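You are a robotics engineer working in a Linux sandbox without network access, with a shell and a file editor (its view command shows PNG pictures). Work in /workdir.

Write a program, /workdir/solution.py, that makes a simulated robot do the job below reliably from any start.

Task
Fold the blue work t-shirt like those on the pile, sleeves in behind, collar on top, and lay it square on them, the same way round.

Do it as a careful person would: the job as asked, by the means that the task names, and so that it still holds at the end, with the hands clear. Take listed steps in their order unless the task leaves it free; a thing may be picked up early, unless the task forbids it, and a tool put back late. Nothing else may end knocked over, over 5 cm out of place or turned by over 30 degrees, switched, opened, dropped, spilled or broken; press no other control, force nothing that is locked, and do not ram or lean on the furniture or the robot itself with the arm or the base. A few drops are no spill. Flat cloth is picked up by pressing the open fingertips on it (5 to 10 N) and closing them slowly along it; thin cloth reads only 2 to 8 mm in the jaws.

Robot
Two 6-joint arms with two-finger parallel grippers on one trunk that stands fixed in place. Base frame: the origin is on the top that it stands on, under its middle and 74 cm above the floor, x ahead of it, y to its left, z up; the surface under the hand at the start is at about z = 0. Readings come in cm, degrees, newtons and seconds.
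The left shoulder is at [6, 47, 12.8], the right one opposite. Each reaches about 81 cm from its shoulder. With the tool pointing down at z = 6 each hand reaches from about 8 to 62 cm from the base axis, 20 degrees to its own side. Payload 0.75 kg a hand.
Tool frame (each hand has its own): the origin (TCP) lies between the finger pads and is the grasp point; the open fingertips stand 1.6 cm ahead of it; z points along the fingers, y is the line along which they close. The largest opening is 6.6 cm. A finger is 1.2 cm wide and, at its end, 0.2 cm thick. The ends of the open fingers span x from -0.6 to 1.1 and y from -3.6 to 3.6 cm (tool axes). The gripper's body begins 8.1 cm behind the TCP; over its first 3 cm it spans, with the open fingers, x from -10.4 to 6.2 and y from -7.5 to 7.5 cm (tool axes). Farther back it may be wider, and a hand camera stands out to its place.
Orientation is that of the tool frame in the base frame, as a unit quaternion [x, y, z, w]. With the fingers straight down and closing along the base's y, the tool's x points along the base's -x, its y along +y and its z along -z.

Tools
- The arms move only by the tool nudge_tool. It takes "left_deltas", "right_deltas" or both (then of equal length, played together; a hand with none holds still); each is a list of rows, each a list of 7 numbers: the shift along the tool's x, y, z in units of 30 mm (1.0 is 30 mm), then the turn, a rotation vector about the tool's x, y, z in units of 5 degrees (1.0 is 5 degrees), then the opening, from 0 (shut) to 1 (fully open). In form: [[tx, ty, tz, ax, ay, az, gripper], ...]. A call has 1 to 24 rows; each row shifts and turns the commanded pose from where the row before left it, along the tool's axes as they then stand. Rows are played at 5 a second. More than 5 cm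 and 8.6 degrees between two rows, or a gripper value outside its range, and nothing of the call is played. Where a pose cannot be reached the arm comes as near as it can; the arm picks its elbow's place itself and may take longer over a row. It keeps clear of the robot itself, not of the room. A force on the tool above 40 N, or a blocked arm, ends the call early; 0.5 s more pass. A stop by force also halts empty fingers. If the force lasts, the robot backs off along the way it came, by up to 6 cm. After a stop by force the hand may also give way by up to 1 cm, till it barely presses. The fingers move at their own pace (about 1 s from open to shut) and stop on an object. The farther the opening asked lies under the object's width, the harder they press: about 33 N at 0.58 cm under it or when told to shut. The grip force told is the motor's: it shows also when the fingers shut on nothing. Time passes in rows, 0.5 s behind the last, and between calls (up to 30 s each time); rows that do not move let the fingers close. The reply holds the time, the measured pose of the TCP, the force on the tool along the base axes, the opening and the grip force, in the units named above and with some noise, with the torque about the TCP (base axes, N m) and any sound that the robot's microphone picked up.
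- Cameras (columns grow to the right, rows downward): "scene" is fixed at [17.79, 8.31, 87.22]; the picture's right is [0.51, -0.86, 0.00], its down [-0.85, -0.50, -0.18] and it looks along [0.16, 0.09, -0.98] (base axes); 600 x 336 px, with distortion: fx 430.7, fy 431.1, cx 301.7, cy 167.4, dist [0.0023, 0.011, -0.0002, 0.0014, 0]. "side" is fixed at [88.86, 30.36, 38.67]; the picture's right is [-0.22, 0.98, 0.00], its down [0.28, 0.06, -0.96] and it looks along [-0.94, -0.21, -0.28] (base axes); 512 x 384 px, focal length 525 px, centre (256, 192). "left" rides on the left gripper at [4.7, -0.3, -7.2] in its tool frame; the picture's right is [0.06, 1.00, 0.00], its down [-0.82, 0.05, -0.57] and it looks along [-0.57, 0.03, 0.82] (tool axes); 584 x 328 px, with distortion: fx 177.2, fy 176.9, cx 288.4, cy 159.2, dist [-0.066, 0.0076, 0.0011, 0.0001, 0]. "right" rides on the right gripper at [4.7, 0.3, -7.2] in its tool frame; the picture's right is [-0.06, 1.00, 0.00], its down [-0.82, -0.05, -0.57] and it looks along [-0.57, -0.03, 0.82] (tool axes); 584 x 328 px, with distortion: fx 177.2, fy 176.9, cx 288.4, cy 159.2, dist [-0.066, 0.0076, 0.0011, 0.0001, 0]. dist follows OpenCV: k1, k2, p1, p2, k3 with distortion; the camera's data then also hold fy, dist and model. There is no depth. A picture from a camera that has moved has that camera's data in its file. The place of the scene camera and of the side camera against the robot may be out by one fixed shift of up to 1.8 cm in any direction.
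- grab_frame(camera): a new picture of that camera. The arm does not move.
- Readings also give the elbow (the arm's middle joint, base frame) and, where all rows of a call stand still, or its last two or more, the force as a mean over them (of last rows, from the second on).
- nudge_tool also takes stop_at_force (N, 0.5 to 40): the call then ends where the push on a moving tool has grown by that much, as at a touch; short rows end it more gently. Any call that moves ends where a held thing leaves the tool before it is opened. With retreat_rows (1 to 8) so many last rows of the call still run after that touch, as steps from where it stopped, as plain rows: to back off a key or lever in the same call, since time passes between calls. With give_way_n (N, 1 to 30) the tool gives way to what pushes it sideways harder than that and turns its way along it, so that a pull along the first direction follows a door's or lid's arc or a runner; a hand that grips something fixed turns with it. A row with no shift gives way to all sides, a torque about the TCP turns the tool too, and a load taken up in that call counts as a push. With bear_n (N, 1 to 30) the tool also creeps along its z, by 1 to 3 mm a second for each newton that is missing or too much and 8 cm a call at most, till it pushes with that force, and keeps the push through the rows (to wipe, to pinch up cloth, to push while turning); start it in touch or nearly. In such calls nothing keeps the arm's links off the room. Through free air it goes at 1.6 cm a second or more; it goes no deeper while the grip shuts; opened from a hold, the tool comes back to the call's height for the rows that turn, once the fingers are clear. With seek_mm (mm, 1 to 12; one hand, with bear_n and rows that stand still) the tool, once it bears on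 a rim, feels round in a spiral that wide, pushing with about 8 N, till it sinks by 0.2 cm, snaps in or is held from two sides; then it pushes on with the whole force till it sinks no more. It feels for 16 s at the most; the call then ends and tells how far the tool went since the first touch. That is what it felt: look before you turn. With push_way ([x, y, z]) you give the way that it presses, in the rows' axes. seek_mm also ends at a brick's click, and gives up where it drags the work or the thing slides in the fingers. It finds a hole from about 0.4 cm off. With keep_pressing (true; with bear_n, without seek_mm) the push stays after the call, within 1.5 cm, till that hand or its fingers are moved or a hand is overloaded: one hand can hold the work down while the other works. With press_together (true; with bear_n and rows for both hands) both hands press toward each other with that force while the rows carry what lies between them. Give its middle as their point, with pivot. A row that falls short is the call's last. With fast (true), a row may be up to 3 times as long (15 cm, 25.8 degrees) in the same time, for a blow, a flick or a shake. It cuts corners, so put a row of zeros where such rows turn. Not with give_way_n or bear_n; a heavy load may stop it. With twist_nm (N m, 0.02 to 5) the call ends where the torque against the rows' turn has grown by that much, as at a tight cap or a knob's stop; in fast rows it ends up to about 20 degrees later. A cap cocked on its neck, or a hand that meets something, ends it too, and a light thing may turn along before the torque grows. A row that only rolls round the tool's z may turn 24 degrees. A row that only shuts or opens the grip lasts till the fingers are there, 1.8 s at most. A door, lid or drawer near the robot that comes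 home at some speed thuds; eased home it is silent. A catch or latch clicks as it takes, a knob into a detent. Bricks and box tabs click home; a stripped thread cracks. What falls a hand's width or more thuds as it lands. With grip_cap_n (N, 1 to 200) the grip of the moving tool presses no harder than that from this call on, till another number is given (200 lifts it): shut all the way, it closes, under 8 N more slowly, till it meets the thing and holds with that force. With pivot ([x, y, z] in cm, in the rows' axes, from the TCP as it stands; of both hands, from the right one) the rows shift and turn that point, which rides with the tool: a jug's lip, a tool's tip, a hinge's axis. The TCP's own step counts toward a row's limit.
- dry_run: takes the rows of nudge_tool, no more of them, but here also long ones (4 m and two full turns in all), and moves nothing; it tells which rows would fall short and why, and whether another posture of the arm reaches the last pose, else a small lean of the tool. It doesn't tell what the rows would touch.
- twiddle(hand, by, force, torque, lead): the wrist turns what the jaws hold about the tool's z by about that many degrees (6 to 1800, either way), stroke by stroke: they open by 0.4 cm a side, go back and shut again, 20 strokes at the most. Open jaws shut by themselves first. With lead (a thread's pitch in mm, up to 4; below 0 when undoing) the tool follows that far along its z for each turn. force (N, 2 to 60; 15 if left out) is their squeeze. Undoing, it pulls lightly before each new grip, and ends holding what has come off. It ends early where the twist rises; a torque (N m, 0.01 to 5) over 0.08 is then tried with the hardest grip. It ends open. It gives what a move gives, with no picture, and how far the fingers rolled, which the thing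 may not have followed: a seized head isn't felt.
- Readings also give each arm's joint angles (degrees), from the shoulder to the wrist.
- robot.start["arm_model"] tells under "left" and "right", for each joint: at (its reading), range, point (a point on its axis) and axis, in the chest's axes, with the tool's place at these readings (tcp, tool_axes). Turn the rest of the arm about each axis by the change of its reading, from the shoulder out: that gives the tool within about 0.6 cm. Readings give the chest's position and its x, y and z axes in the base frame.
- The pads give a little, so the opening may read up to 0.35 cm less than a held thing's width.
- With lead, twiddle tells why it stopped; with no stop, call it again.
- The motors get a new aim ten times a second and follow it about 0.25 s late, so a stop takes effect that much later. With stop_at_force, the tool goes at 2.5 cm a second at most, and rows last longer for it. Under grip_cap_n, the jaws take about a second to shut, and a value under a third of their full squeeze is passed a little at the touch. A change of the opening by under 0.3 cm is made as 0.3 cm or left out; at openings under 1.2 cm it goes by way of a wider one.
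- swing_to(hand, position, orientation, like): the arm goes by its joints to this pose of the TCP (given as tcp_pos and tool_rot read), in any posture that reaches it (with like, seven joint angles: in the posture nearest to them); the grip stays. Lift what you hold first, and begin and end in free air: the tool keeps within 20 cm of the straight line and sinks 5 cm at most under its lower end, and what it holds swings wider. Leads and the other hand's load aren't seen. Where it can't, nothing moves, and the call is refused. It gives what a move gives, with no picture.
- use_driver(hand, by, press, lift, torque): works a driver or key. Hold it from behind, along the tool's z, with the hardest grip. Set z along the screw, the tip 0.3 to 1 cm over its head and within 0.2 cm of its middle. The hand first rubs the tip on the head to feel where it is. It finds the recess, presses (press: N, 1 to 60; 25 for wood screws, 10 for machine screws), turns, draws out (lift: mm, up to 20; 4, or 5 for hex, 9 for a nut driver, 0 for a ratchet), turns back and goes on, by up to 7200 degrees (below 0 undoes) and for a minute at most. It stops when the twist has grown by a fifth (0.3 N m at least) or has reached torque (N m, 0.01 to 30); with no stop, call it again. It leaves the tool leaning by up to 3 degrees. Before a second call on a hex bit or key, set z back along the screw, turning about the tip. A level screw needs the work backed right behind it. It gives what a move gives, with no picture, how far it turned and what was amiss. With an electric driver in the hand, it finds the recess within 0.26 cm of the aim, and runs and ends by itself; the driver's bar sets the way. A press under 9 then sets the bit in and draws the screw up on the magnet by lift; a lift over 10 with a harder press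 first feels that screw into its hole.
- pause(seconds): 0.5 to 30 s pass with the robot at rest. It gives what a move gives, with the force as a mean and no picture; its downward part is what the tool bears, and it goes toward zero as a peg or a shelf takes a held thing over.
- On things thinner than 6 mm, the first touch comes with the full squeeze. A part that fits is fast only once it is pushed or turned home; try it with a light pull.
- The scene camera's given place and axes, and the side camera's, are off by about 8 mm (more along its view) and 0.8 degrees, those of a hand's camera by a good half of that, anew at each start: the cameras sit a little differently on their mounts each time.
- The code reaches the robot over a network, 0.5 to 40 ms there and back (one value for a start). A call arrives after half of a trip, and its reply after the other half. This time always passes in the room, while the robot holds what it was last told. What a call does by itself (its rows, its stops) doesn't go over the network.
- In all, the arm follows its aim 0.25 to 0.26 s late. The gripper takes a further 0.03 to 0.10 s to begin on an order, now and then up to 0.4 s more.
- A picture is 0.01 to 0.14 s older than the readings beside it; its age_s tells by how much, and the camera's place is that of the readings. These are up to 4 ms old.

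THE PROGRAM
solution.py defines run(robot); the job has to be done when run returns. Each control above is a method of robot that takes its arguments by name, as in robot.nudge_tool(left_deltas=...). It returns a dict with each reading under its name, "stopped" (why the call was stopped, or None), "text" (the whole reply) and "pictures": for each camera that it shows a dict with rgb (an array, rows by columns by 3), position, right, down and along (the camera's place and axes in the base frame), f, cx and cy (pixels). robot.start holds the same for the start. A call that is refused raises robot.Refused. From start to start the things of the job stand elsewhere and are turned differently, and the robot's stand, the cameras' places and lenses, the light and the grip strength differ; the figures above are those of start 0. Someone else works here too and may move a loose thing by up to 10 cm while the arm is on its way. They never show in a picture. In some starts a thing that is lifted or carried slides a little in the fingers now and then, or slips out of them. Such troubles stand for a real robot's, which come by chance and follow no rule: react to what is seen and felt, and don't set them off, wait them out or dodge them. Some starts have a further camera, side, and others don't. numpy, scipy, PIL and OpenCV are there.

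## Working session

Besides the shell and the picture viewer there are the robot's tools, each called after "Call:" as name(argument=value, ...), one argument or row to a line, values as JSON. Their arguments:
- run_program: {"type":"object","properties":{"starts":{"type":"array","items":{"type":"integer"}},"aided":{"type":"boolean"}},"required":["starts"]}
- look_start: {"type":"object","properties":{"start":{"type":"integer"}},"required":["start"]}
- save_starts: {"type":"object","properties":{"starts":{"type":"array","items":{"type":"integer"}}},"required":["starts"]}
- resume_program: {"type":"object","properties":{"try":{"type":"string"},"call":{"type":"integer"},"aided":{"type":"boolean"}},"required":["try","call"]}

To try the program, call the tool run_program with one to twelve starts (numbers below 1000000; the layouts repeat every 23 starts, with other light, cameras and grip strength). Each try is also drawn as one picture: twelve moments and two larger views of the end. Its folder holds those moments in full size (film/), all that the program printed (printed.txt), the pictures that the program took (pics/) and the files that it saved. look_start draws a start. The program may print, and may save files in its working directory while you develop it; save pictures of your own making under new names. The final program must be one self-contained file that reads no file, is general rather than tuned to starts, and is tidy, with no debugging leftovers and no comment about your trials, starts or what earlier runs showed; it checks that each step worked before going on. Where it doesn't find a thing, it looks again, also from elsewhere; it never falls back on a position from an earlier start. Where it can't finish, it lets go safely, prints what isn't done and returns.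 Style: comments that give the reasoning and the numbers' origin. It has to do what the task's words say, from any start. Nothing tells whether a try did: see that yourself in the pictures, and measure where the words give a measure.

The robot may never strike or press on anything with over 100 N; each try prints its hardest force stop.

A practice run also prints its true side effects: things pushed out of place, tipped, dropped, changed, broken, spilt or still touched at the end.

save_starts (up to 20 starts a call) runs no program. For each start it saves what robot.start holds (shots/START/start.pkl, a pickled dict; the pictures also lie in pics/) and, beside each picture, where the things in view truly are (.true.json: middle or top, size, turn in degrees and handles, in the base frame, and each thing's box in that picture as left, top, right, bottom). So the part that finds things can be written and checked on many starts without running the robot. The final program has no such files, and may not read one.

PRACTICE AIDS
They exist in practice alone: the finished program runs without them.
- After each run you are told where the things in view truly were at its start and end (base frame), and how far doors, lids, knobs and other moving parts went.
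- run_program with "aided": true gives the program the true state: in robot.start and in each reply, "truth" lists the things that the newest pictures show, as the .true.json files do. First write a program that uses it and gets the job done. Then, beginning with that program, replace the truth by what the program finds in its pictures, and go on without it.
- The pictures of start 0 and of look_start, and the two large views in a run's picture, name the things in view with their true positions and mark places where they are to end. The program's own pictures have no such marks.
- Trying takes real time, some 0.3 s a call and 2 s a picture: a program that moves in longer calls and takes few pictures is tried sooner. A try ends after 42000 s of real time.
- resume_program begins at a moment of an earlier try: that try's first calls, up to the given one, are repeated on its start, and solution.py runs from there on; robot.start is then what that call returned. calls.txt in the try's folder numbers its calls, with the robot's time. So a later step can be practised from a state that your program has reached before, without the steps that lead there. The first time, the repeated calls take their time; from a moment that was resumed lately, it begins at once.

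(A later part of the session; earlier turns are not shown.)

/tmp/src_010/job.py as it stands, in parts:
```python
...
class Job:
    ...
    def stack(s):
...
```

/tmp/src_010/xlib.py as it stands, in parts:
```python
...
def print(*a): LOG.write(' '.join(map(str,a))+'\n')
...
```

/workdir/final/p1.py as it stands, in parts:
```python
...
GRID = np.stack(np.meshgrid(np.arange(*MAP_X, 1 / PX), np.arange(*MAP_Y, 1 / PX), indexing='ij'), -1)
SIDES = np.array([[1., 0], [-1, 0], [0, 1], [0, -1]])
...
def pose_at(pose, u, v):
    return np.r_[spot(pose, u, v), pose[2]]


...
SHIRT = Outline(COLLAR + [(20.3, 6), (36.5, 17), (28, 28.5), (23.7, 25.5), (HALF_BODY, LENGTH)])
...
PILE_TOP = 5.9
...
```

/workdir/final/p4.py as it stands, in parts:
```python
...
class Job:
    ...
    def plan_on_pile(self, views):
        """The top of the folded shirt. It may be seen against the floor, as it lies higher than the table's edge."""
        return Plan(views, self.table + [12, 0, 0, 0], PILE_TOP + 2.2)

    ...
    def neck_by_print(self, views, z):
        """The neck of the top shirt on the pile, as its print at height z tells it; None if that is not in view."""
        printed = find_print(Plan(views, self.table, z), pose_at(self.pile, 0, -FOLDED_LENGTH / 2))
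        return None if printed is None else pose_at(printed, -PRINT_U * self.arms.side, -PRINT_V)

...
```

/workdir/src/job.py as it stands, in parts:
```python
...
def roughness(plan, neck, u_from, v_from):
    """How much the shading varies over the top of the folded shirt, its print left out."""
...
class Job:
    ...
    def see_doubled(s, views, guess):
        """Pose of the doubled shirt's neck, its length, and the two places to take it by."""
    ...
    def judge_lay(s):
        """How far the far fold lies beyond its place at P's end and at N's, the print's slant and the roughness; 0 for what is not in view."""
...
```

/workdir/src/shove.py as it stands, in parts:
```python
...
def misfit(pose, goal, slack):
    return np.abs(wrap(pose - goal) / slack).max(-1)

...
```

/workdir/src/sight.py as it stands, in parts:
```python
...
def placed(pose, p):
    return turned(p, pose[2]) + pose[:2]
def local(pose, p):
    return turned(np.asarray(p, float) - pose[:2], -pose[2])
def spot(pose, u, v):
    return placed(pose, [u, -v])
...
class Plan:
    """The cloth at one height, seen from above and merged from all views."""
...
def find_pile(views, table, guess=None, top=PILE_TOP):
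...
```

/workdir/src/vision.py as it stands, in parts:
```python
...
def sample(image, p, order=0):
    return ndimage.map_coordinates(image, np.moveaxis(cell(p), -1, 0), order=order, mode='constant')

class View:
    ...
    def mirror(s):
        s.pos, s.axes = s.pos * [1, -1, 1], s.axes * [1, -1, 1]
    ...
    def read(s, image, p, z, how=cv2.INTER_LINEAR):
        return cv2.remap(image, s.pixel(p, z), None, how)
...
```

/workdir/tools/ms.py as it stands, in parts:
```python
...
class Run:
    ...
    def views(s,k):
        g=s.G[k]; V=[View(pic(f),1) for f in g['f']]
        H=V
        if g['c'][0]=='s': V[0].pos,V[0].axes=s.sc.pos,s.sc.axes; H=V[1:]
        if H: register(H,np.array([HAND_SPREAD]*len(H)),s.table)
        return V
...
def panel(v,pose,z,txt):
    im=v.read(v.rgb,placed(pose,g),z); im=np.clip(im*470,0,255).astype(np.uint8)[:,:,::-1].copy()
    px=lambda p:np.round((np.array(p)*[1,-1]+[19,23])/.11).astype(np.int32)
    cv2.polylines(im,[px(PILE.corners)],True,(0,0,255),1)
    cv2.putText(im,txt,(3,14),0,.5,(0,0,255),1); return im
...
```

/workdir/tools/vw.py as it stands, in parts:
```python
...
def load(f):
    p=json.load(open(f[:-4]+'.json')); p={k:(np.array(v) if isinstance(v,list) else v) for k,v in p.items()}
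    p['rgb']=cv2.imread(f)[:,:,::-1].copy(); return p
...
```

View /workdir/out/a.png

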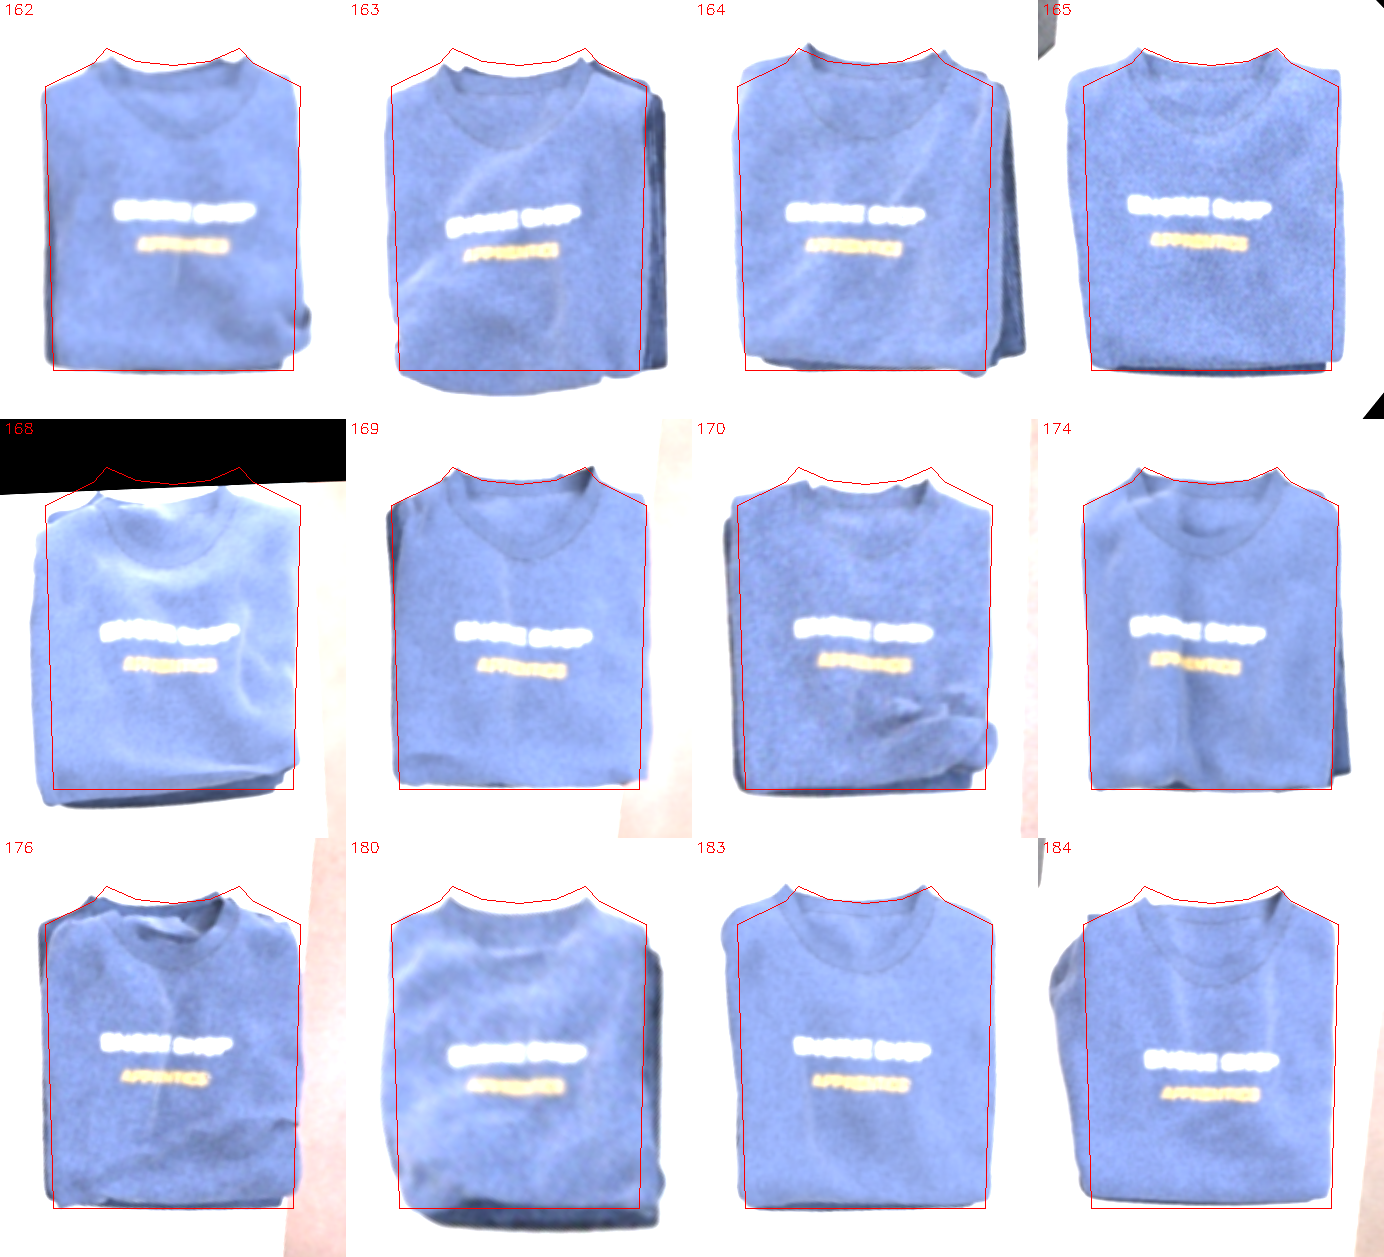

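```bash
cd /workdir && cat > tools/ma.py <<'EOF'
"""ma.py RUN START...: every inspected fold: the inspection's numbers, and panels of doubled shirt, lays and result"""
from ms import *
run=sys.argv[1]
for st in sys.argv[2:]:
    R=Run(run,st); G=R.G; s=int(np.sign(R.home[1])); full=lambda k:G[k]['c'] in('slr','srl')
    n=0
    for k in range(2,len(G)-1):
        if not(full(k) and G[k+1]['c']=='s'): continue
        j=k+1
        while j<len(G) and G[j]['c']=='s': j+=1
        if j==len(G) or not full(j): continue
        def V(k):
            v=R.views(k)
            if s<0:
                for x in v: x.mirror()
            return v
        J=Job.__new__(Job); J.table=R.table[[0,1,3,2]] if s<0 else R.table; J.arms=type('A',(),{'side':s})
        A=V(k); J.pile=find_pile(A,J.table,np.array([37,26,0.]))
        if J.pile is None or misfit(J.pile,np.array([37,27,0]),[7,9,22])>1: continue
        pr=J.neck_by_print(A,PILE_TOP); J.neck=pose_at(J.pile,0,-17.7); d=pr-J.neck; J.neck+=.8*d
        c=pose_at(J.neck,0,17.7); ims=[]; tag=f'{st}{"abcdef"[n]}'; n+=1
        try:
            pose,length,holds=J.see_doubled(A,np.array([41.6,-.2,-22.8])); dd=f'len {length:.1f} turn {pose[2]:.0f} upper {-local(pose,holds[P])[1]:.1f}'
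        except Stopped as e: dd=str(e); pose=None
        print(tag,'pics',G[k]['n'],G[j]['n'],'pile',J.pile.round(1),'print-outline',d.round(1),dd)
        for i in range(k+1,j):
            v=V(i); J.views=lambda h:v; b,sl,ro=J.judge_lay(); print('     lay',b.round(1),round(sl,1),round(ro,3)); ims.append(panel(v[0],c,8.2,f'{tag} lay{i-k}'))
        B=V(j); neck=J.neck_by_print(B,8.4)
        off=np.r_[local(c,spot(neck,0,17.7)),neck[2]-c[2]] if neck is not None else np.full(3,np.nan)
        cloth=Plan(B,J.table,7.4,solid=True).cloth; parts=ndimage.label(cloth)[0]
        cov=np.percentile(local(c,GRID[cloth&(parts==sample(parts,[c[:2]])[0])])@SIDES.T,99.8,axis=0)-[14.3,14.3,18.6,18.6]
        ro=roughness(J.plan_on_pile(B[:1]),J.neck,-12.5,4)
        print('   => off',off.round(1),'out',cov.round(1),'rough',round(ro,3),flush=True)
        cv2.imwrite(f'/workdir/out/f{run}_{tag}.png',panel(B[0],c,8.2,f'{tag} {off.round(1)} {ro:.3f}'))
        cv2.imwrite(f'/workdir/out/l{run}_{tag}.png',np.hstack(ims))
        pickle.dump(dict(k=k,j=j,pile=J.pile,neck=J.neck,pose=pose,s=s),open(f'/workdir/out/d{run}_{tag}.pkl','wb'))
EOF
cd tools; (python ma.py 031 162 163 164 165 168 169 > /tmp/m1.txt 2>&1 &  python ma.py 031 170 174 176 180 183 184 > /tmp/m2.txt 2>&1; wait); cat /tmp/m1.txt /tmp/m2.txt
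```

```text
162a pics 273 292 pile [36.4 26.9  5.9] print-outline [-0.  -0.2 -0.3] len 34.8 turn -25 upper 7.6
     lay [0.2 1.4] 1.9 0.031
     lay [0.4 0.3] -0.1 0.038
   => off [ 1.9 -0.4 -2.5] out [-0.  -0.9 -3.9 -0.5] rough 0.033
162b pics 396 411 pile [36.6 27.1  3.3] print-outline [-0.1 -0.5 -0.2] len 34.9 turn -26 upper 7.6
     lay [-0.2  0.7] 1.8 0.037
   => off [ 1.4  0.2 -0.4] out [ 0.3 -0.4 -3.9 -0.7] rough 0.035
163a pics 99 121 pile [37.4 24.7 -1.6] print-outline [-0.2  0.1  0.6] len 35.9 turn -21 upper 8.2
     lay [ 0.5 -0.2] 3.8 0.046
     lay [0.7 0.3] 2.6 0.045
   => off [ 1.6 -1.2 -3.2] out [ 0.  -0.  -5.   1.6] rough 0.038
163b pics 265 281 pile [36.9 24.2 -1.8] print-outline [ 0.4 -0.2 -0. ] len 36.1 turn -25 upper 11.3
     lay [0.9 0.4] -2.7 0.04
   => off [ 0.4 -0.5 -5.1] out [ 0.4 -0.6 -6.7  0.6] rough 0.033
164a pics 86 104 pile [38.6 25.8  0.7] print-outline [-0.4 -0.1  2. ] len 35.3 turn -21 upper 7.8
     lay [0.7 0.1] 4.2 0.032
   => off [0.7 0.4 2. ] out [ 0.4 -0.5 -5.3 -0.8] rough 0.028
165a pics 326 360 pile [35.5 23.9  1.7] print-outline [-0.5 -0.1  1. ] len 35.3 turn -22 upper 10.3
     lay [ 1.2 -1.1] 0.8 0.062
     lay [ 0.4 -0.3] 2.0 0.074
     lay [0.7 0.3] 2.0 0.064
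     lay [ 0.1 -0.4] 2.0 0.059
   => off [-3.3  1.7 -2. ] out [-0.4  1.8 -2.1 -0.6] rough 0.059
165b pics 464 482 pile [35.4 24.9  2.6] print-outline [-0.3 -0.7  0.1] len 35.1 turn -21 upper 9.8
     lay [0.9 0.3] 0.1 0.021
   => off [-2.   1.1 -1.8] out [-0.2  1.4 -2.3 -1. ] rough 0.031
165c pics 678 693 pile [36.1 22.8  5. ] print-outline [ 0.1 -0.9 -0.4] len 34.7 turn -21 upper 8.6
     lay [0.3 0.3] 1.0 0.023
   => off [-1.   0.7 -2.5] out [-0.2  1.5 -3.  -1.3] rough 0.026
168a pics 135 159 pile [36.7 23.2  7.4] print-outline [ 0.9  0.  -4.3] len 35.8 turn -21 upper 10.5
     lay [-1.  -1.4] -0.7 0.034
     lay [-0.9 -0.3] 1.8 0.038
   => off [-2.3  0.6 -0.9] out [-0.5  1.3 -3.6 -1.5] rough 0.043
168b pics 616 637 pile [37.3 23.3 -1.1] print-outline [ 0.6  0.4 -1.8] len 35.3 turn -23 upper 10.2
     lay [-0.4 -0.9] -2.1 0.069
     lay [ 0.1 -0.2] -0.3 0.039
   => off [-0.2  0.3 -3.4] out [-0.   0.6 -2.8 -2.3] rough 0.044
169a pics 211 231 pile [38.6 23.3  6.8] print-outline [ 0.1 -0.2 -0.7] len 34.9 turn -23 upper 7.8
     lay [1.1 0.8] 0.4 0.022
     lay [0.6 0.6] -1.1 0.027
   => off [ 0.8 -0.1 -3.5] out [ 0.6 -0.4 -1.5 -1. ] rough 0.029
170a pics 155 177 pile [36.9 28.   8.3] print-outline [ 0.1  0.  -0.9] len 37.4 turn -23 upper 12.0
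     lay [0.2 1. ] 3.0 0.038
     lay [-0.4  0.9] 2.8 0.028
   => off [-2.   0.8  1.3] out [ 0.5  0.5 -3.  -0.7] rough 0.033
170b pics 310 333 pile [37.8 26.9  2.5] print-outline [ 0.2 -0.1 -1.1] len 35.8 turn -22 upper 9.7
     lay [0.  0.8] -0.5 0.052
     lay [-0.7  0.6] -1.9 0.081
     lay [-0.2  0.5] -1.1 0.04
   => off [ 0.1  0.5 -2.9] out [-0.4 -0.1 -2.7 -1.2] rough 0.037
174a pics 153 169 pile [37.5 25.8  3.1] print-outline [ 0.5  0.1 -1.8] len 36.0 turn -22 upper 9.2
     lay [0.2 0.7] 3.3 0.042
   => off [2.4 0.5 0.1] out [ 0.7 -0.8 -2.2 -1.7] rough 0.033
174b pics 389 408 pile [37.6 26.2 -3.6] print-outline [ 0.4 -0.3 -2.4] len 36.0 turn -22 upper 10.0
     lay [1.8 1.4] 2.1 0.037
     lay [0.1 0.7] -4.6 0.033
   => off [-1.2  0.5 -4.2] out [ 0.1 -1.  -1.5 -0.8] rough 0.036
176a pics 163 183 pile [38.5 23.   6.3] print-outline [ 0.3 -0.3 -1.2] len 35.9 turn -22 upper 10.0
     lay [0.6 1. ] 6.9 0.046
     lay [-0.   0.3] 3.0 0.049
   => off [ 2.3 -1.6  1.4] out [ 0.3 -0.1 -2.7  0.3] rough 0.04
176b pics 445 464 pile [38.2 24.2  0.7] print-outline [ 0.5 -0.3 -1. ] len 35.6 turn -20 upper 9.5
     lay [1.2 1.3] 2.2 0.034
     lay [-0.1  0.5] -0.8 0.039
   => off [ 3.1 -1.1 -2.1] out [ 0.4 -0.7 -4.2  0.1] rough 0.043
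176c pics 572 597 pile [38.  23.4  4.7] print-outline [ 0.2 -0.5 -0.5] len 35.4 turn -20 upper 10.5
     lay [0.7 0.1] -5.4 0.077
     lay [ 0.1 -0.6] -3.2 0.059
     lay [0.2 0. ] -1.8 0.051
   => off [-0.5  0.9 -0.8] out [ 0.3 -0.1 -3.  -1. ] rough 0.05
180a pics 139 160 pile [36.8 24.8 -6.8] print-outline [-0.2  0.3  0.4] len 34.7 turn -20 upper 8.5
     lay [0.6 0.6] -0.3 0.032
   => off [-0.4 -0.   0.7] out [ 0.2  0.5 -9.1  0.5] rough 0.04
183a pics 103 126 pile [36.5 25.1 -0.1] print-outline [ 0.2 -0.  -1.1] len 35.9 turn -22 upper 10.4
     lay [ 0.2 -0.5] -2.5 0.046
     lay [ 0.4 -0.2] -1.1 0.031
   => off [-0.1  0.6 -2.8] out [-0.3  1.  -1.1 -1.4] rough 0.026
184a pics 254 278 pile [35.2 24.   5.7] print-outline [0.1 0.  0.7] len 35.0 turn -23 upper 7.5
     lay [-1.  -1.4] -4.7 0.087
     lay [-0.   0.4] -2.3 0.065
     lay [-0.1 -0.7] 0.9 0.034
   => off [ 0.4 -0.8 -1. ] out [-1.   0.8 -5.  -1.8] rough 0.03
```

```bash
cd /workdir && python - <<'EOF'
import cv2,numpy as np
I=[cv2.imread(f'/workdir/out/f031_{s}.png') for s in '162a 163a 165a 165b 168a 170a 174a 176a 176b 183a'.split()]
cv2.imwrite('/workdir/out/a.png',np.vstack([np.hstack(I[i:i+5]) for i in (0,5)]))
rows=[]
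for grp in (('168b','174b'),('170b',),('176c',)):
    rows.append(np.hstack([cv2.imread(f'/workdir/out/{k}031_{s}.png') for s in grp for k in 'lf']))
W=max(r.shape[1] for r in rows)
cv2.imwrite('/workdir/out/b.png',cv2.resize(np.vstack([np.pad(r,((0,0),(0,W-r.shape[1]),(0,0))) for r in rows]),None,fx=.85,fy=.85,interpolation=cv2.INTER_AREA))
EOF
```

```text
(no output)
```

View /workdir/out/a.png

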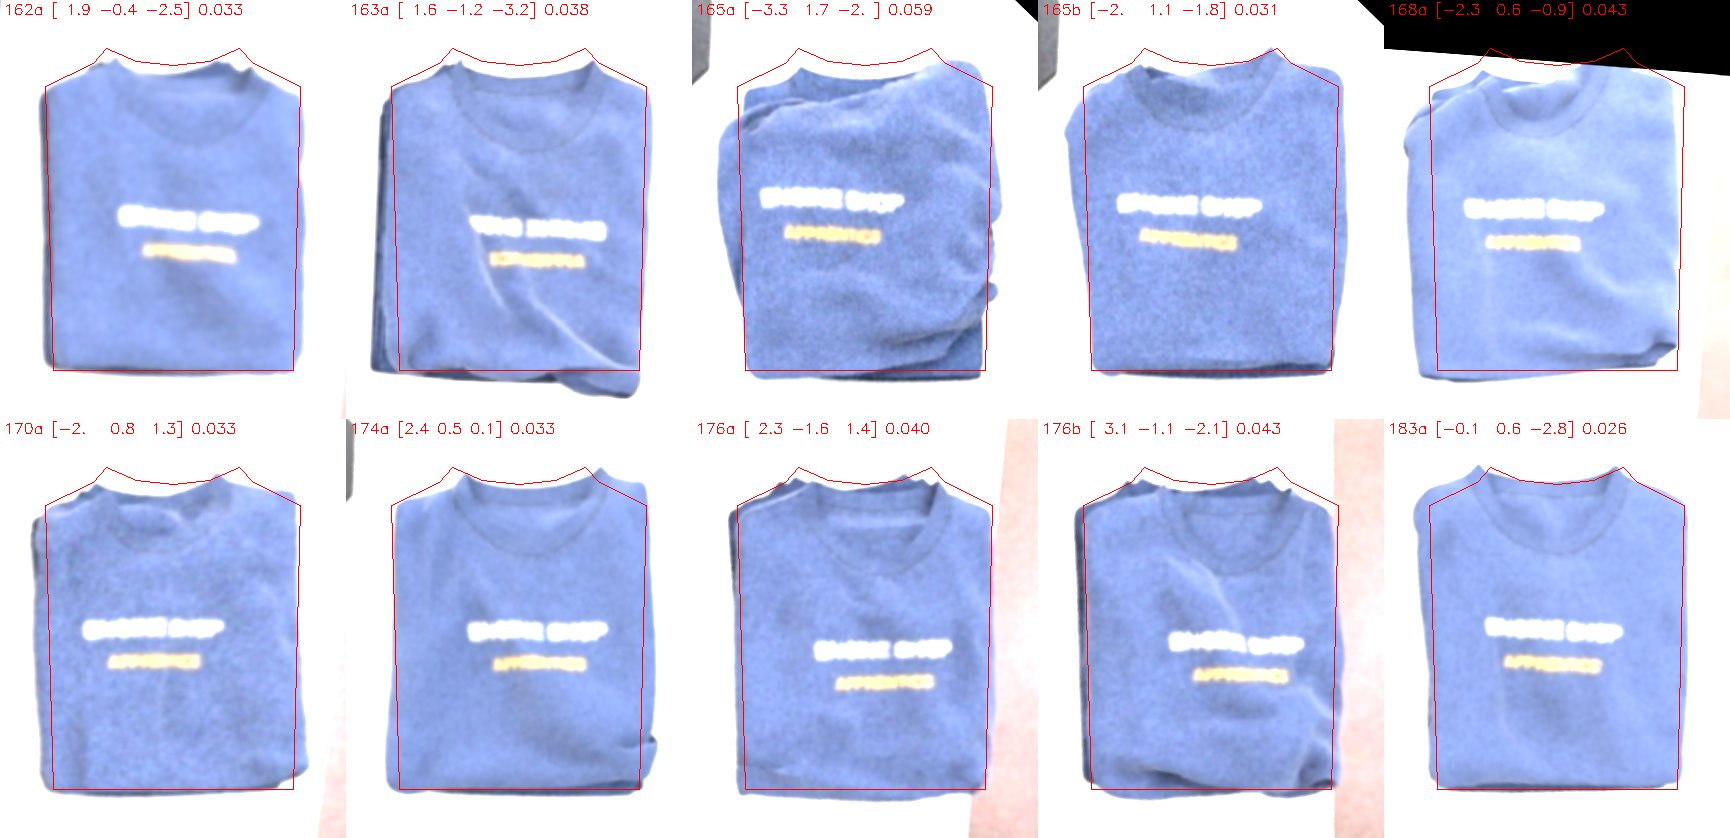

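View /workdir/out/b.png

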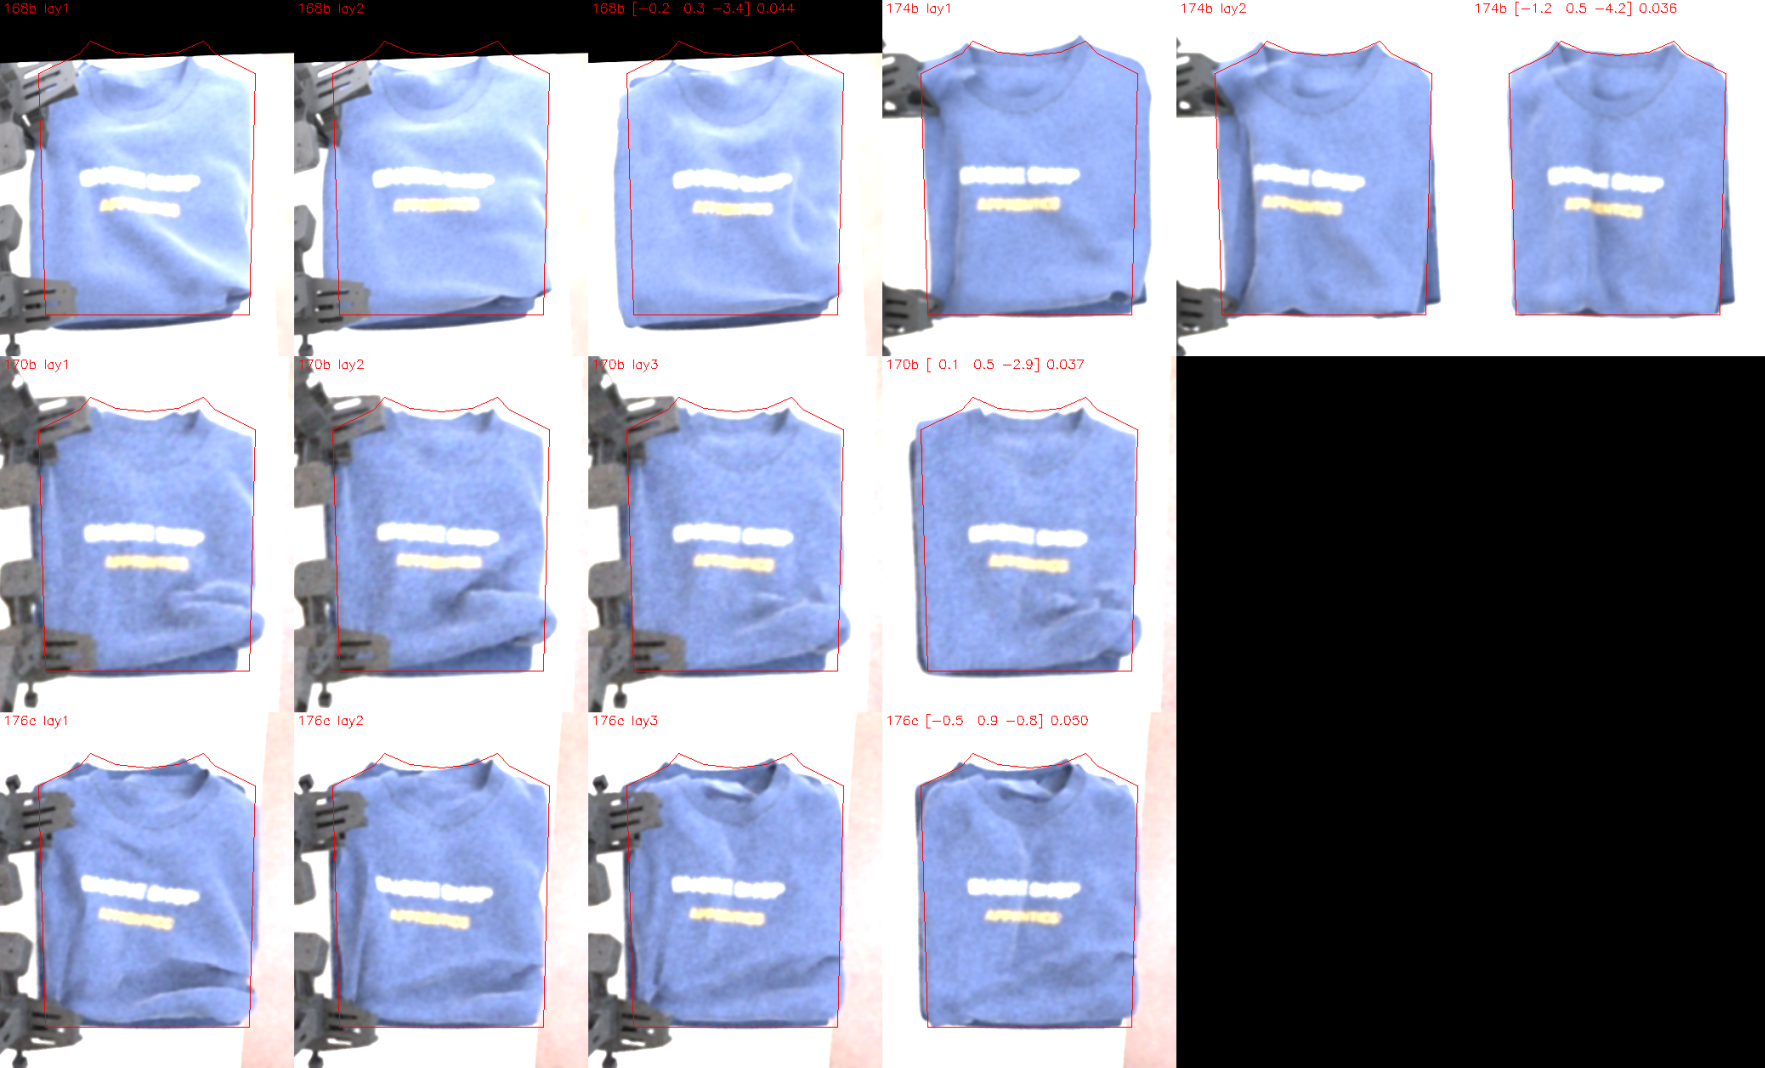

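```bash
cd /workdir && python - <<'EOF'
import json,glob
for s in (0,1,2,7,15):
    for f in glob.glob(f'shots/{s}/pics/*scene.true.json'):
        d=json.load(open(f)); print(s,json.dumps(d)[:900]); print()
EOF
cat > tools/md.py <<'EOF'
from ms import *
run=sys.argv[1]; ims=[]; Rs={}
gg=np.stack(np.meshgrid(np.arange(6,-42,-.19),np.arange(-41,41,.19),indexing='ij')[::-1],-1)
for tag in sys.argv[2:]:
    st=tag[:-1]; R=Rs.setdefault(st,None) or Run(run,st); Rs[st]=R
    d=pickle.load(open(f'/workdir/out/d{run}_{tag}.pkl','rb')); v=R.views(d['k'])[0]
    if d['s']<0: v.mirror()
    im=np.clip(v.read(v.rgb,placed(d['pose'],gg),.7)*430,0,255).astype(np.uint8)[:,:,::-1].copy()
    px=lambda p:np.round((np.array(p)*[1,-1]+[41,6])/.19).astype(np.int32)
    cv2.polylines(im,[px(SHIRT.corners)],True,(0,0,255),1); cv2.putText(im,tag,(3,14),0,.5,(0,0,255),1); ims.append(im)
while len(ims)%4: ims.append(ims[0]*0)
cv2.imwrite('/workdir/out/a.png',np.vstack([np.hstack(ims[i:i+4]) for i in range(0,len(ims),4)]))
EOF
cd tools; python md.py 031 162a 162b 164a 165c 169a 174a 183a 184a 176a 165b 170a 180a 163a 165a 168a 168b 170b 174b 176b 176c
```

```text
0 {"time_s": 0.0, "things": [{"name": "blue work t-shirt", "centre": [41.1, 7.0, 4.4], "corners": [[30.9, 13.9, 3.5], [37.7, -5.2, 0.9], [56.1, 4.4, 0.7], [48.7, 18.9, 0.8]], "top_z": 11.7, "own_corners": [[38.7, 0.5, 0.1], [48.7, 18.9, 0.8], [49.0, 8.7, 0.1], [46.2, 5.9, 0.1]], "lies_open": 0.14, "neck": [50.9, 9.6, 0.1], "box": [299, 85, 423, 202]}, {"name": "folded blue t-shirt", "centre": [36.8, 60.7, 4.9], "size": [28.6, 37.2, 2.0], "yaw": 93.0, "tilt": 0, "foot_top_z": [3.9, 5.9], "box": [44, -3, 218, 118]}, {"name": "folded blue t-shirt", "centre": [35.8, 59.5, 2.9], "size": [28.6, 37.2, 2.0], "yaw": 94.0, "tilt": 0, "foot_top_z":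 [1.6, 4.1], "box": [54, -3, 224, 123]}, {"name": "folded blue t-shirt", "centre": [36.2, 60.4, 0.9], "size": [28.6, 37.2, 2.0], "yaw": 92.0, "tilt": 0, "foot_top_z": [-0.4, 2.2], "box": [114, -3, 227, 121]}]}

1 {"time_s": 0.0, "things": [{"name": "blue work t-shirt", "centre": [34.8, -17.4, 4.4], "corners": [[22.5, -17.8, 3.5], [39.3, -29.3, 0.9], [48.5, -10.7, 0.7], [34.0, -3.2, 0.8]], "top_z": 11.7, "own_corners": [[36.8, -24.1, 0.1], [34.0, -3.2, 0.8], [40.3, -11.4, 0.1], [39.7, -15.3, 0.1]], "lies_open": 0.14, "neck": [41.3, -9.6, 0.1], "box": [316, 114, 425, 220]}, {"name": "folded blue t-shirt", "centre": [33.1, 23.7, 4.9], "size": [28.6, 37.2, 2.0], "yaw": 82.0, "tilt": 0, "foot_top_z": [3.9, 5.9], "box": [129, 63, 280, 225]}, {"name": "folded blue t-shirt", "centre": [31.9, 23.9, 2.9], "size": [28.6, 37.2, 2.0], "yaw": 84.0, "tilt": 0, "foot_top_z": [1.6, 4.1], "box": [153, 98, 281, 227]}, {"name": "folded blue t-shirt", "centre": [32.6, 24.4, 0.9], "size": [28.6, 37.2, 2.0], "yaw": 81.0, "tilt": 0, "foot_top_z": [-0.4, 2.2], "box": [210, 102, 282, 225]}]}

2 {"time_s": 0.0, "things": [{"name": "blue work t-shirt", "centre": [21.3, 22.8, 4.4], "corners": [[31.4, 15.7, 3.5], [25.0, 35.0, 0.9], [6.4, 25.8, 0.7], [13.4, 11.1, 0.9]], "top_z": 11.7, "own_corners": [[23.9, 29.3, 0.1], [13.4, 11.1, 0.9], [13.3, 21.4, 0.1], [16.2, 24.1, 0.1]], "lies_open": 0.14, "neck": [11.5, 20.5, 0.1], "box": [142, 153, 245, 268]}, {"name": "folded blue t-shirt", "centre": [30.1, -15.1, 4.9], "size": [28.6, 37.2, 2.0], "yaw": -106.0, "tilt": 0, "foot_top_z": [3.9, 5.9], "box": [268, 127, 430, 295]}, {"name": "folded blue t-shirt", "centre": [31.2, -14.7, 2.9], "size": [28.6, 37.2, 2.0], "yaw": -105.0, "tilt": 0, "foot_top_z": [1.6, 4.1], "box": [267, 130, 350, 285]}, {"name": "folded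 blue t-shirt", "centre": [30.5, -14.8, 0.9], "size": [28.6, 37.2, 2.0], "yaw": -108.0, "tilt": 0, "foot_top_z": [-0.4, 2.2], "box": [268, 185, 426, 299]}]}

7 {"time_s": 0.0, "things": [{"name": "blue work t-shirt", "centre": [35.7, -14.6, 4.4], "corners": [[23.4, -14.1, 3.5], [39.2, -26.8, 0.9], [49.8, -8.9, 0.7], [35.9, -0.4, 0.8]], "top_z": 11.7, "own_corners": [[37.1, -21.4, 0.1], [35.9, -0.4, 0.8], [41.6, -9.0, 0.1], [40.7, -12.8, 0.1]], "lies_open": 0.14, "neck": [42.7, -7.3, 0.1], "box": [270, 105, 411, 227]}, {"name": "folded blue t-shirt", "centre": [35.5, 34.5, 4.9], "size": [28.6, 37.2, 2.0], "yaw": 102.0, "tilt": 0, "foot_top_z": [3.9, 5.9], "box": [-5, 97, 171, 305]}, {"name": "folded blue t-shirt", "centre": [34.7, 33.7, 2.9], "size": [28.6, 37.2, 2.0], "yaw": 103.0, "tilt": 0, "foot_top_z": [1.6, 4.1], "box": [25, 177, 178, 305]}, {"name": "folded blue t-shirt", "centre": [35.1, 34.1, 0.9], "size": [28.6, 37.2, 2.0], "yaw": 100.0, "tilt": 0, "foot_top_z": [-0.4, 2.2], "box": [62, 245, 174, 304]}]}

15 {"time_s": 0.0, "things": [{"name": "blue work t-shirt", "centre": [36.2, -24.2, 4.4], "corners": [[23.9, -24.0, 3.5], [40.0, -36.3, 0.9], [50.2, -18.2, 0.7], [36.1, -10.0, 0.8]], "top_z": 11.7, "own_corners": [[37.8, -31.0, 0.1], [36.1, -10.0, 0.8], [42.0, -18.5, 0.1], [41.2, -22.3, 0.1]], "lies_open": 0.14, "neck": [43.0, -16.8, 0.1], "box": [336, 171, 445, 275]}, {"name": "folded blue t-shirt", "centre": [30.6, 16.7, 4.9], "size": [28.6, 37.2, 2.0], "yaw": 99.0, "tilt": 0, "foot_top_z": [3.9, 5.9], "box": [151, 116, 294, 268]}, {"name": "folded blue t-shirt", "centre": [29.7, 15.5, 2.9], "size": [28.6, 37.2, 2.0], "yaw": 100.0, "tilt": 0, "foot_top_z": [1.6, 4.1], "box": [160, 140, 294, 270]}, {"name": "folded blue t-shirt", "centre": [30.1, 15.9, 0.9], "size":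 [28.6, 37.2, 2.0], "yaw": 97.0, "tilt": 0, "foot_top_z": [-0.4, 2.2], "box": [176, 144, 295, 270]}]}
```

View /workdir/out/a.png

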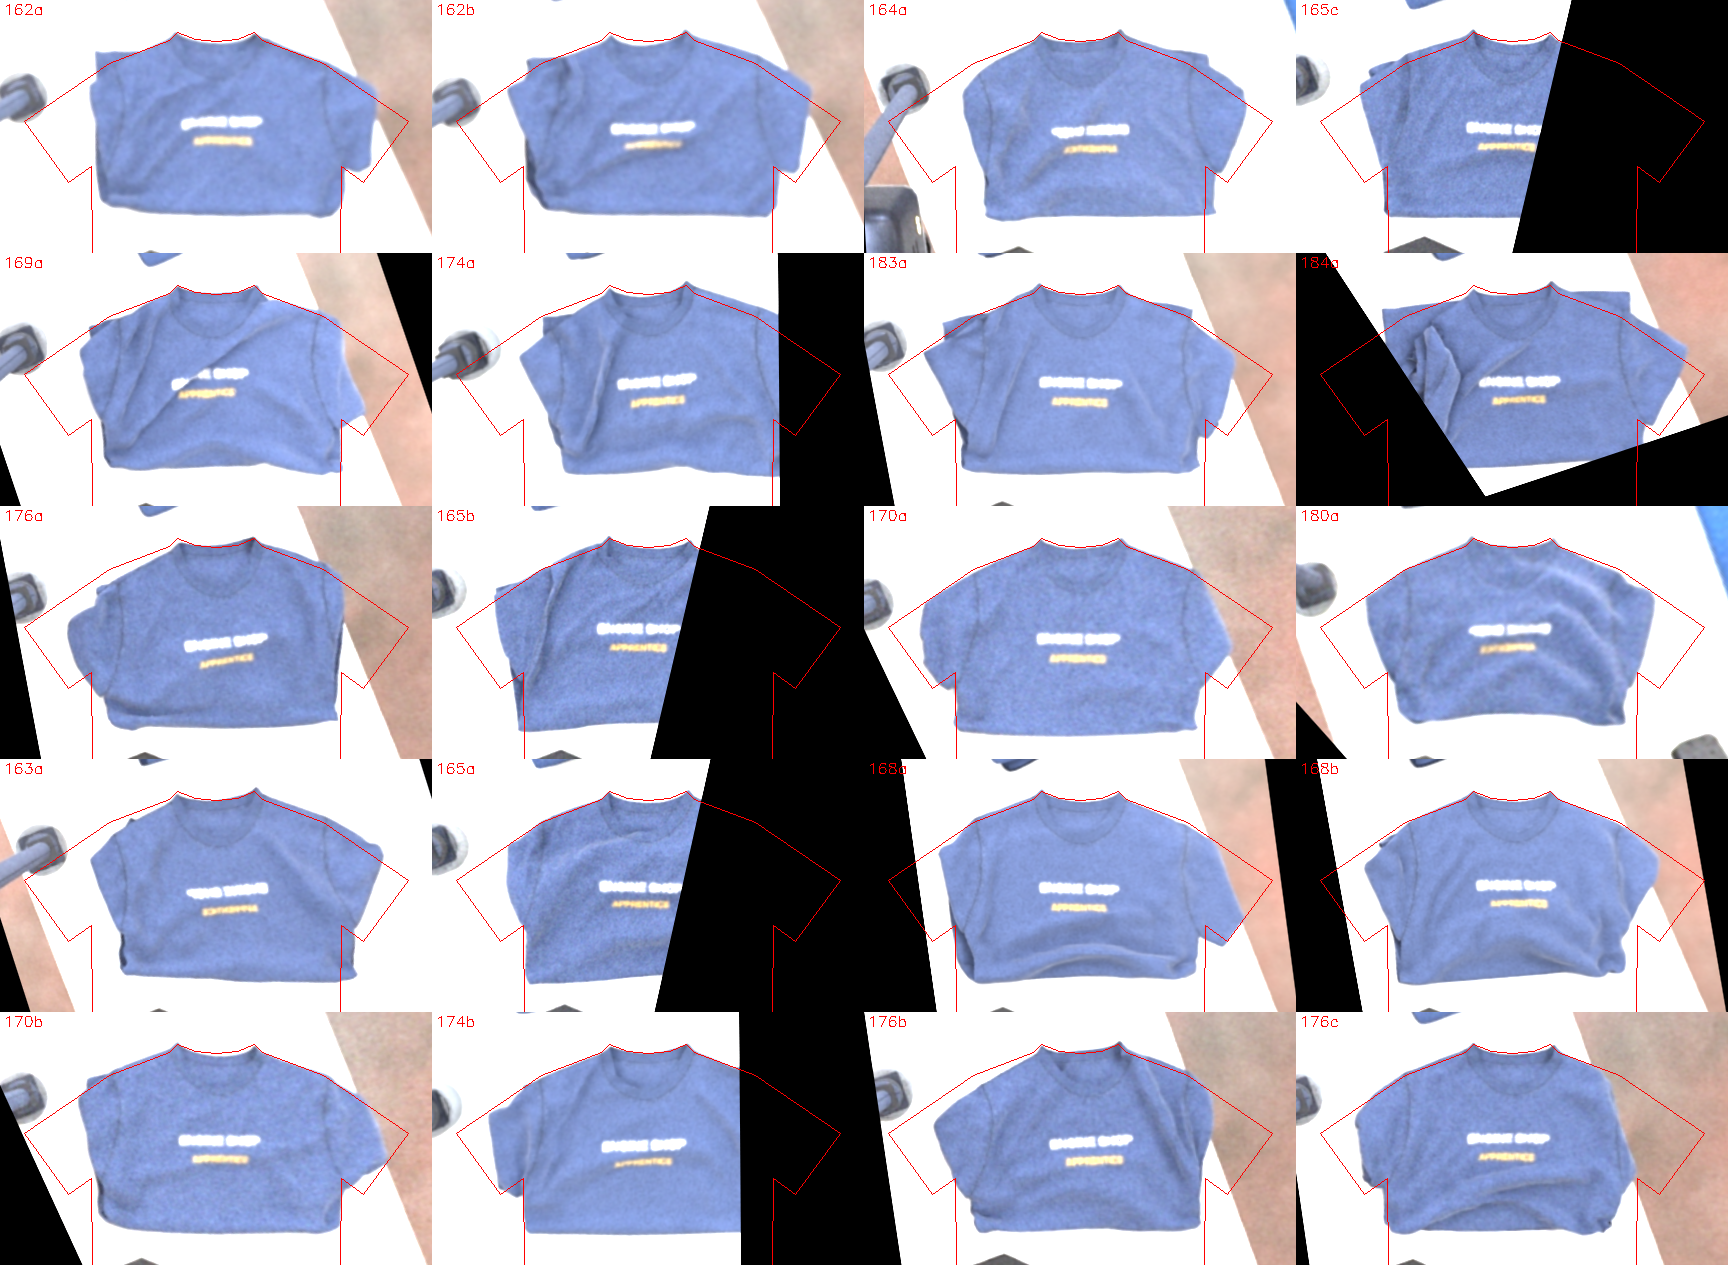

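```bash
cd /workdir && ls keep | cut -d_ -f1 | sort | uniq -c | tr '\n' ' '; echo; ls keep | grep -E '^02[5-9]' | tr '\n' ' '; echo; cat tools/lk.py; d=$(ls -d keep/029* | head -1); grep -n -i -E "double|seams|flat|ready" $d/log.txt | cut -c1-150 | head; n=$(grep -n -i "doubled" $d/log.txt | head -1 | cut -d: -f1); sed -n "$((n-14)),$((n+2))p" $d/log.txt | cut -c1-230
```

```text
     12 023      12 024      12 025       1 026       1 027      12 028      12 029      12 030      12 031 
025_start69 025_start70 025_start71 025_start72 025_start73 025_start76 025_start78 025_start81 025_start82 025_start86 025_start87 025_start91 026_start86 027_start86 028_start100 028_start102 028_start106 028_start108 028_start111 028_start112 028_start113 028_start126 028_start130 028_start96 028_start97 028_start98 029_start116 029_start117 029_start118 029_start119 029_start121 029_start122 029_start123 029_start124 029_start128 029_start134 029_start137 029_start153 
import pickle,glob,re,sys; sys.path[:0]=['/workdir/tools','/workdir/src']
from vw import *
def looks(run,st):
    import os
    d=f'/workdir/keep/{run}_start{st}'; d=d if os.path.exists(d) else d.replace('keep','runs'); L=pickle.load(open(d+'/looks.pkl','rb'))
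    fs=sorted((f for f in glob.glob(d+'/pics/*.png') if not f.split('/')[-1].startswith('000')),key=lambda f:int(f.split('/')[-1].split('_')[0])); i=0
    i=len(fs)-sum(len(l['cams']) for l in L)
    for l in L:
        l['files']=dict(zip(l['cams'],fs[i:i+len(l['cams'])])); i+=len(l['cams'])
    return L
if __name__=='__main__':
    # lk.py run tags cams ncols width [crop l,t,r,b fractions] starts
    run,tags,cams,n,w,crop=sys.argv[1],sys.argv[2].split(','),sys.argv[3].split(','),int(sys.argv[4]),int(sys.argv[5]),list(map(float,sys.argv[6].split(','))); ims=[]
    for st in sys.argv[7:]:
        for c in cams:
            for k,l in enumerate(looks(run,st)):
                if l['tag'] in tags and c in l['files']:
                    im=cv2.imread(l['files'][c]); H,W=im.shape[:2]; im=im[int(crop[1]*H):int(crop[3]*H),int(crop[0]*W):int(crop[2]*W)]
                    im=np.clip(im*(200/np.percentile(im,97)),0,255).astype(np.uint8)
                    im=cv2.resize(im,(w,int(w*im.shape[0]/im.shape[1])),interpolation=cv2.INTER_AREA); cv2.putText(im,f"{st} {k} {l['tag']}",(3,14),0,.5,(0,0,255),1); ims.append(im)
    print(len(ims)); sheet(ims,n,'/workdir/out/a.png')
176:  # 18 doubled {'pose': [38.3, -3.35, -23.55], 'raw': [39.91, -4.38, -23.55], 'top': [38.3, -3.35, -19.58], 'share': 0.92, 'length': 35.65, 'shift
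207:  # 22 doubled {'pose': [38.44, -3.38, -23.55], 'raw': [39.93, -4.38, -23.55], 'top': [38.44, -3.38, -19.79], 'share': 0.94, 'length': 35.63, 'shi
209:  # 22 ready {'pose': [38.3, -3.35, -23.55], 'pile': [37.96, 26.49, 2.58], 'neck': [37.28, 43.97, 1.93], 'printed': [37.31, 43.92, 1.76]} area 252
484:  # 52 doubled {'pose': [39.45, -3.36, -24.03], 'raw': [39.21, -3.42, -24.03], 'top': [39.45, -3.36, -22.12], 'share': 0.89, 'length': 35.59, 'shi
516:  # 56 doubled {'pose': [39.5, -3.39, -24.5], 'raw': [39.36, -3.5, -24.5], 'top': [39.5, -3.39, -22.24], 'share': 0.89, 'length': 35.59, 'shift': 
518:  # 56 ready {'pose': [39.45, -3.36, -24.03], 'pile': [37.55, 26.26, 0.78], 'neck': [37.0, 43.55, 1.29], 'printed': [36.92, 43.44, 1.42]} area 236
  # cross 14.0 [65.2, 11.5, 32.4]
  # 16 tuck {} area 3022 dots [[12.5, 1.1], [54.5, 2.4]]
t=246.6 w=4818 n=19 P[12.5, 1.1, 1.0, 1.8] t0 e[0.6, -0.3, 0.7] F[-0.0, -0.0, 14.0] o0.45 N[54.5, 2.4, 1.1, 45.6] t33 e[-0.8, 1.0, 1.3] F[-1.0, 1.0, 7.0] o0.38
t=250.6 w=4857 n=17 P[22.7, 11.5, 43.0, -22.8] t18 e[0.4, -0.6, -0.9] F[6.0, -11.0, 7.0] o0.42 N[63.3, -5.5, 43.0, 20.9] t88 e[-0.2, 0.9, -1.0] F[12.0, 11.0, 7.0] o0.38
  # truth {'centre': [43.7, 4.0, 26.0], 'own_corners': [[19.7, 9.7, 8.8], [63.3, -6.8, 9.2], [68.3, -5.4, 19.7], [18.9, 14.1, 18.5]], 'neck': [43.2, 4.2, 9.5], 'lies_open': 0.1, 'top_z': 42.8, 'corners': [[20.2, 8.4, 10.2], [70.7,
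  # slabs 1 []
  # 17 hang
t=255.0 w=4908 n=19 P[7.3, -27.0, 3.0, -22.8] t48 e[1.2, -0.0, -0.4] F[1.0, -4.0, 6.0] o0.42 N[46.5, -43.5, 3.0, 20.9] t0 e[0.0, 0.3, -0.5] F[14.0, 2.0, -2.0] o0.38
t=256.9 w=4927 n=7 P[7.3, -24.0, 13.7, -22.8] t43 e[0.7, 0.1, -3.3] F[1.0, -16.0, -2.0] o3.01 N[46.5, -43.5, 15.0, 20.9] t0 e[-0.3, 0.3, -1.2] F[2.0, 0.0, -7.0] o2.97
t=259.0 w=4929 n=7 P[7.2, -21.3, 24.6, -22.8] t47 e[0.5, -0.5, -2.9] F[1.0, -24.0, 4.0] o3.01 N[46.5, -43.5, 27.0, 20.9] t0 e[-0.2, 0.3, -0.1] F[-11.0, 0.0, -8.0] o2.97
t=261.1 w=4930 n=7 P[30.0, 50.0, 40.0, -90.0] t4 e[-0.4, 0.6, -0.1] F[-5.0, 1.0, -10.0] o6.61 N[30.0, -50.0, 40.0, 90.0] t4 e[0.2, -0.2, -0.4] F[-0.0, 0.0, -8.0] o6.58
  # truth {'centre': [31.9, -22.0, 0.7], 'own_corners': [[15.6, 1.3, 0.2], [56.9, -20.3, 0.2], [58.9, -24.6, 0.3], [7.6, -7.3, 0.1]], 'neck': [38.0, -5.3, 0.2], 'lies_open': 0.5, 'top_z': 2.6, 'corners': [[5.5, -26.9, 1.6], [45.8,
  # slabs 1 [[40.4, 53.1, 0.9, 83.0], [39.8, 52.2, 2.9, 86.0], [41.0, 52.4, 4.9, 85.0]]
  # ink 24.0625 7
  # 18 doubled {'pose': [38.3, -3.35, -23.55], 'raw': [39.91, -4.38, -23.55], 'top': [38.3, -3.35, -19.58], 'share': 0.92, 'length': 35.65, 'shift': 1.1, 'ink': [1.39, -18.7, 1.91], 'left': [-23.5, -28.1, -22.1], 'right': [46.6, 2
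  # pile [40.7, 52.3, 84.9] wanted [40.7, 52.3, 84.8] 1
  # shove [40.7, 52.3, 84.9] [2.0, 0.0, 18.0, 28.0] P goal [37.0, 25.5, 0.0]
```

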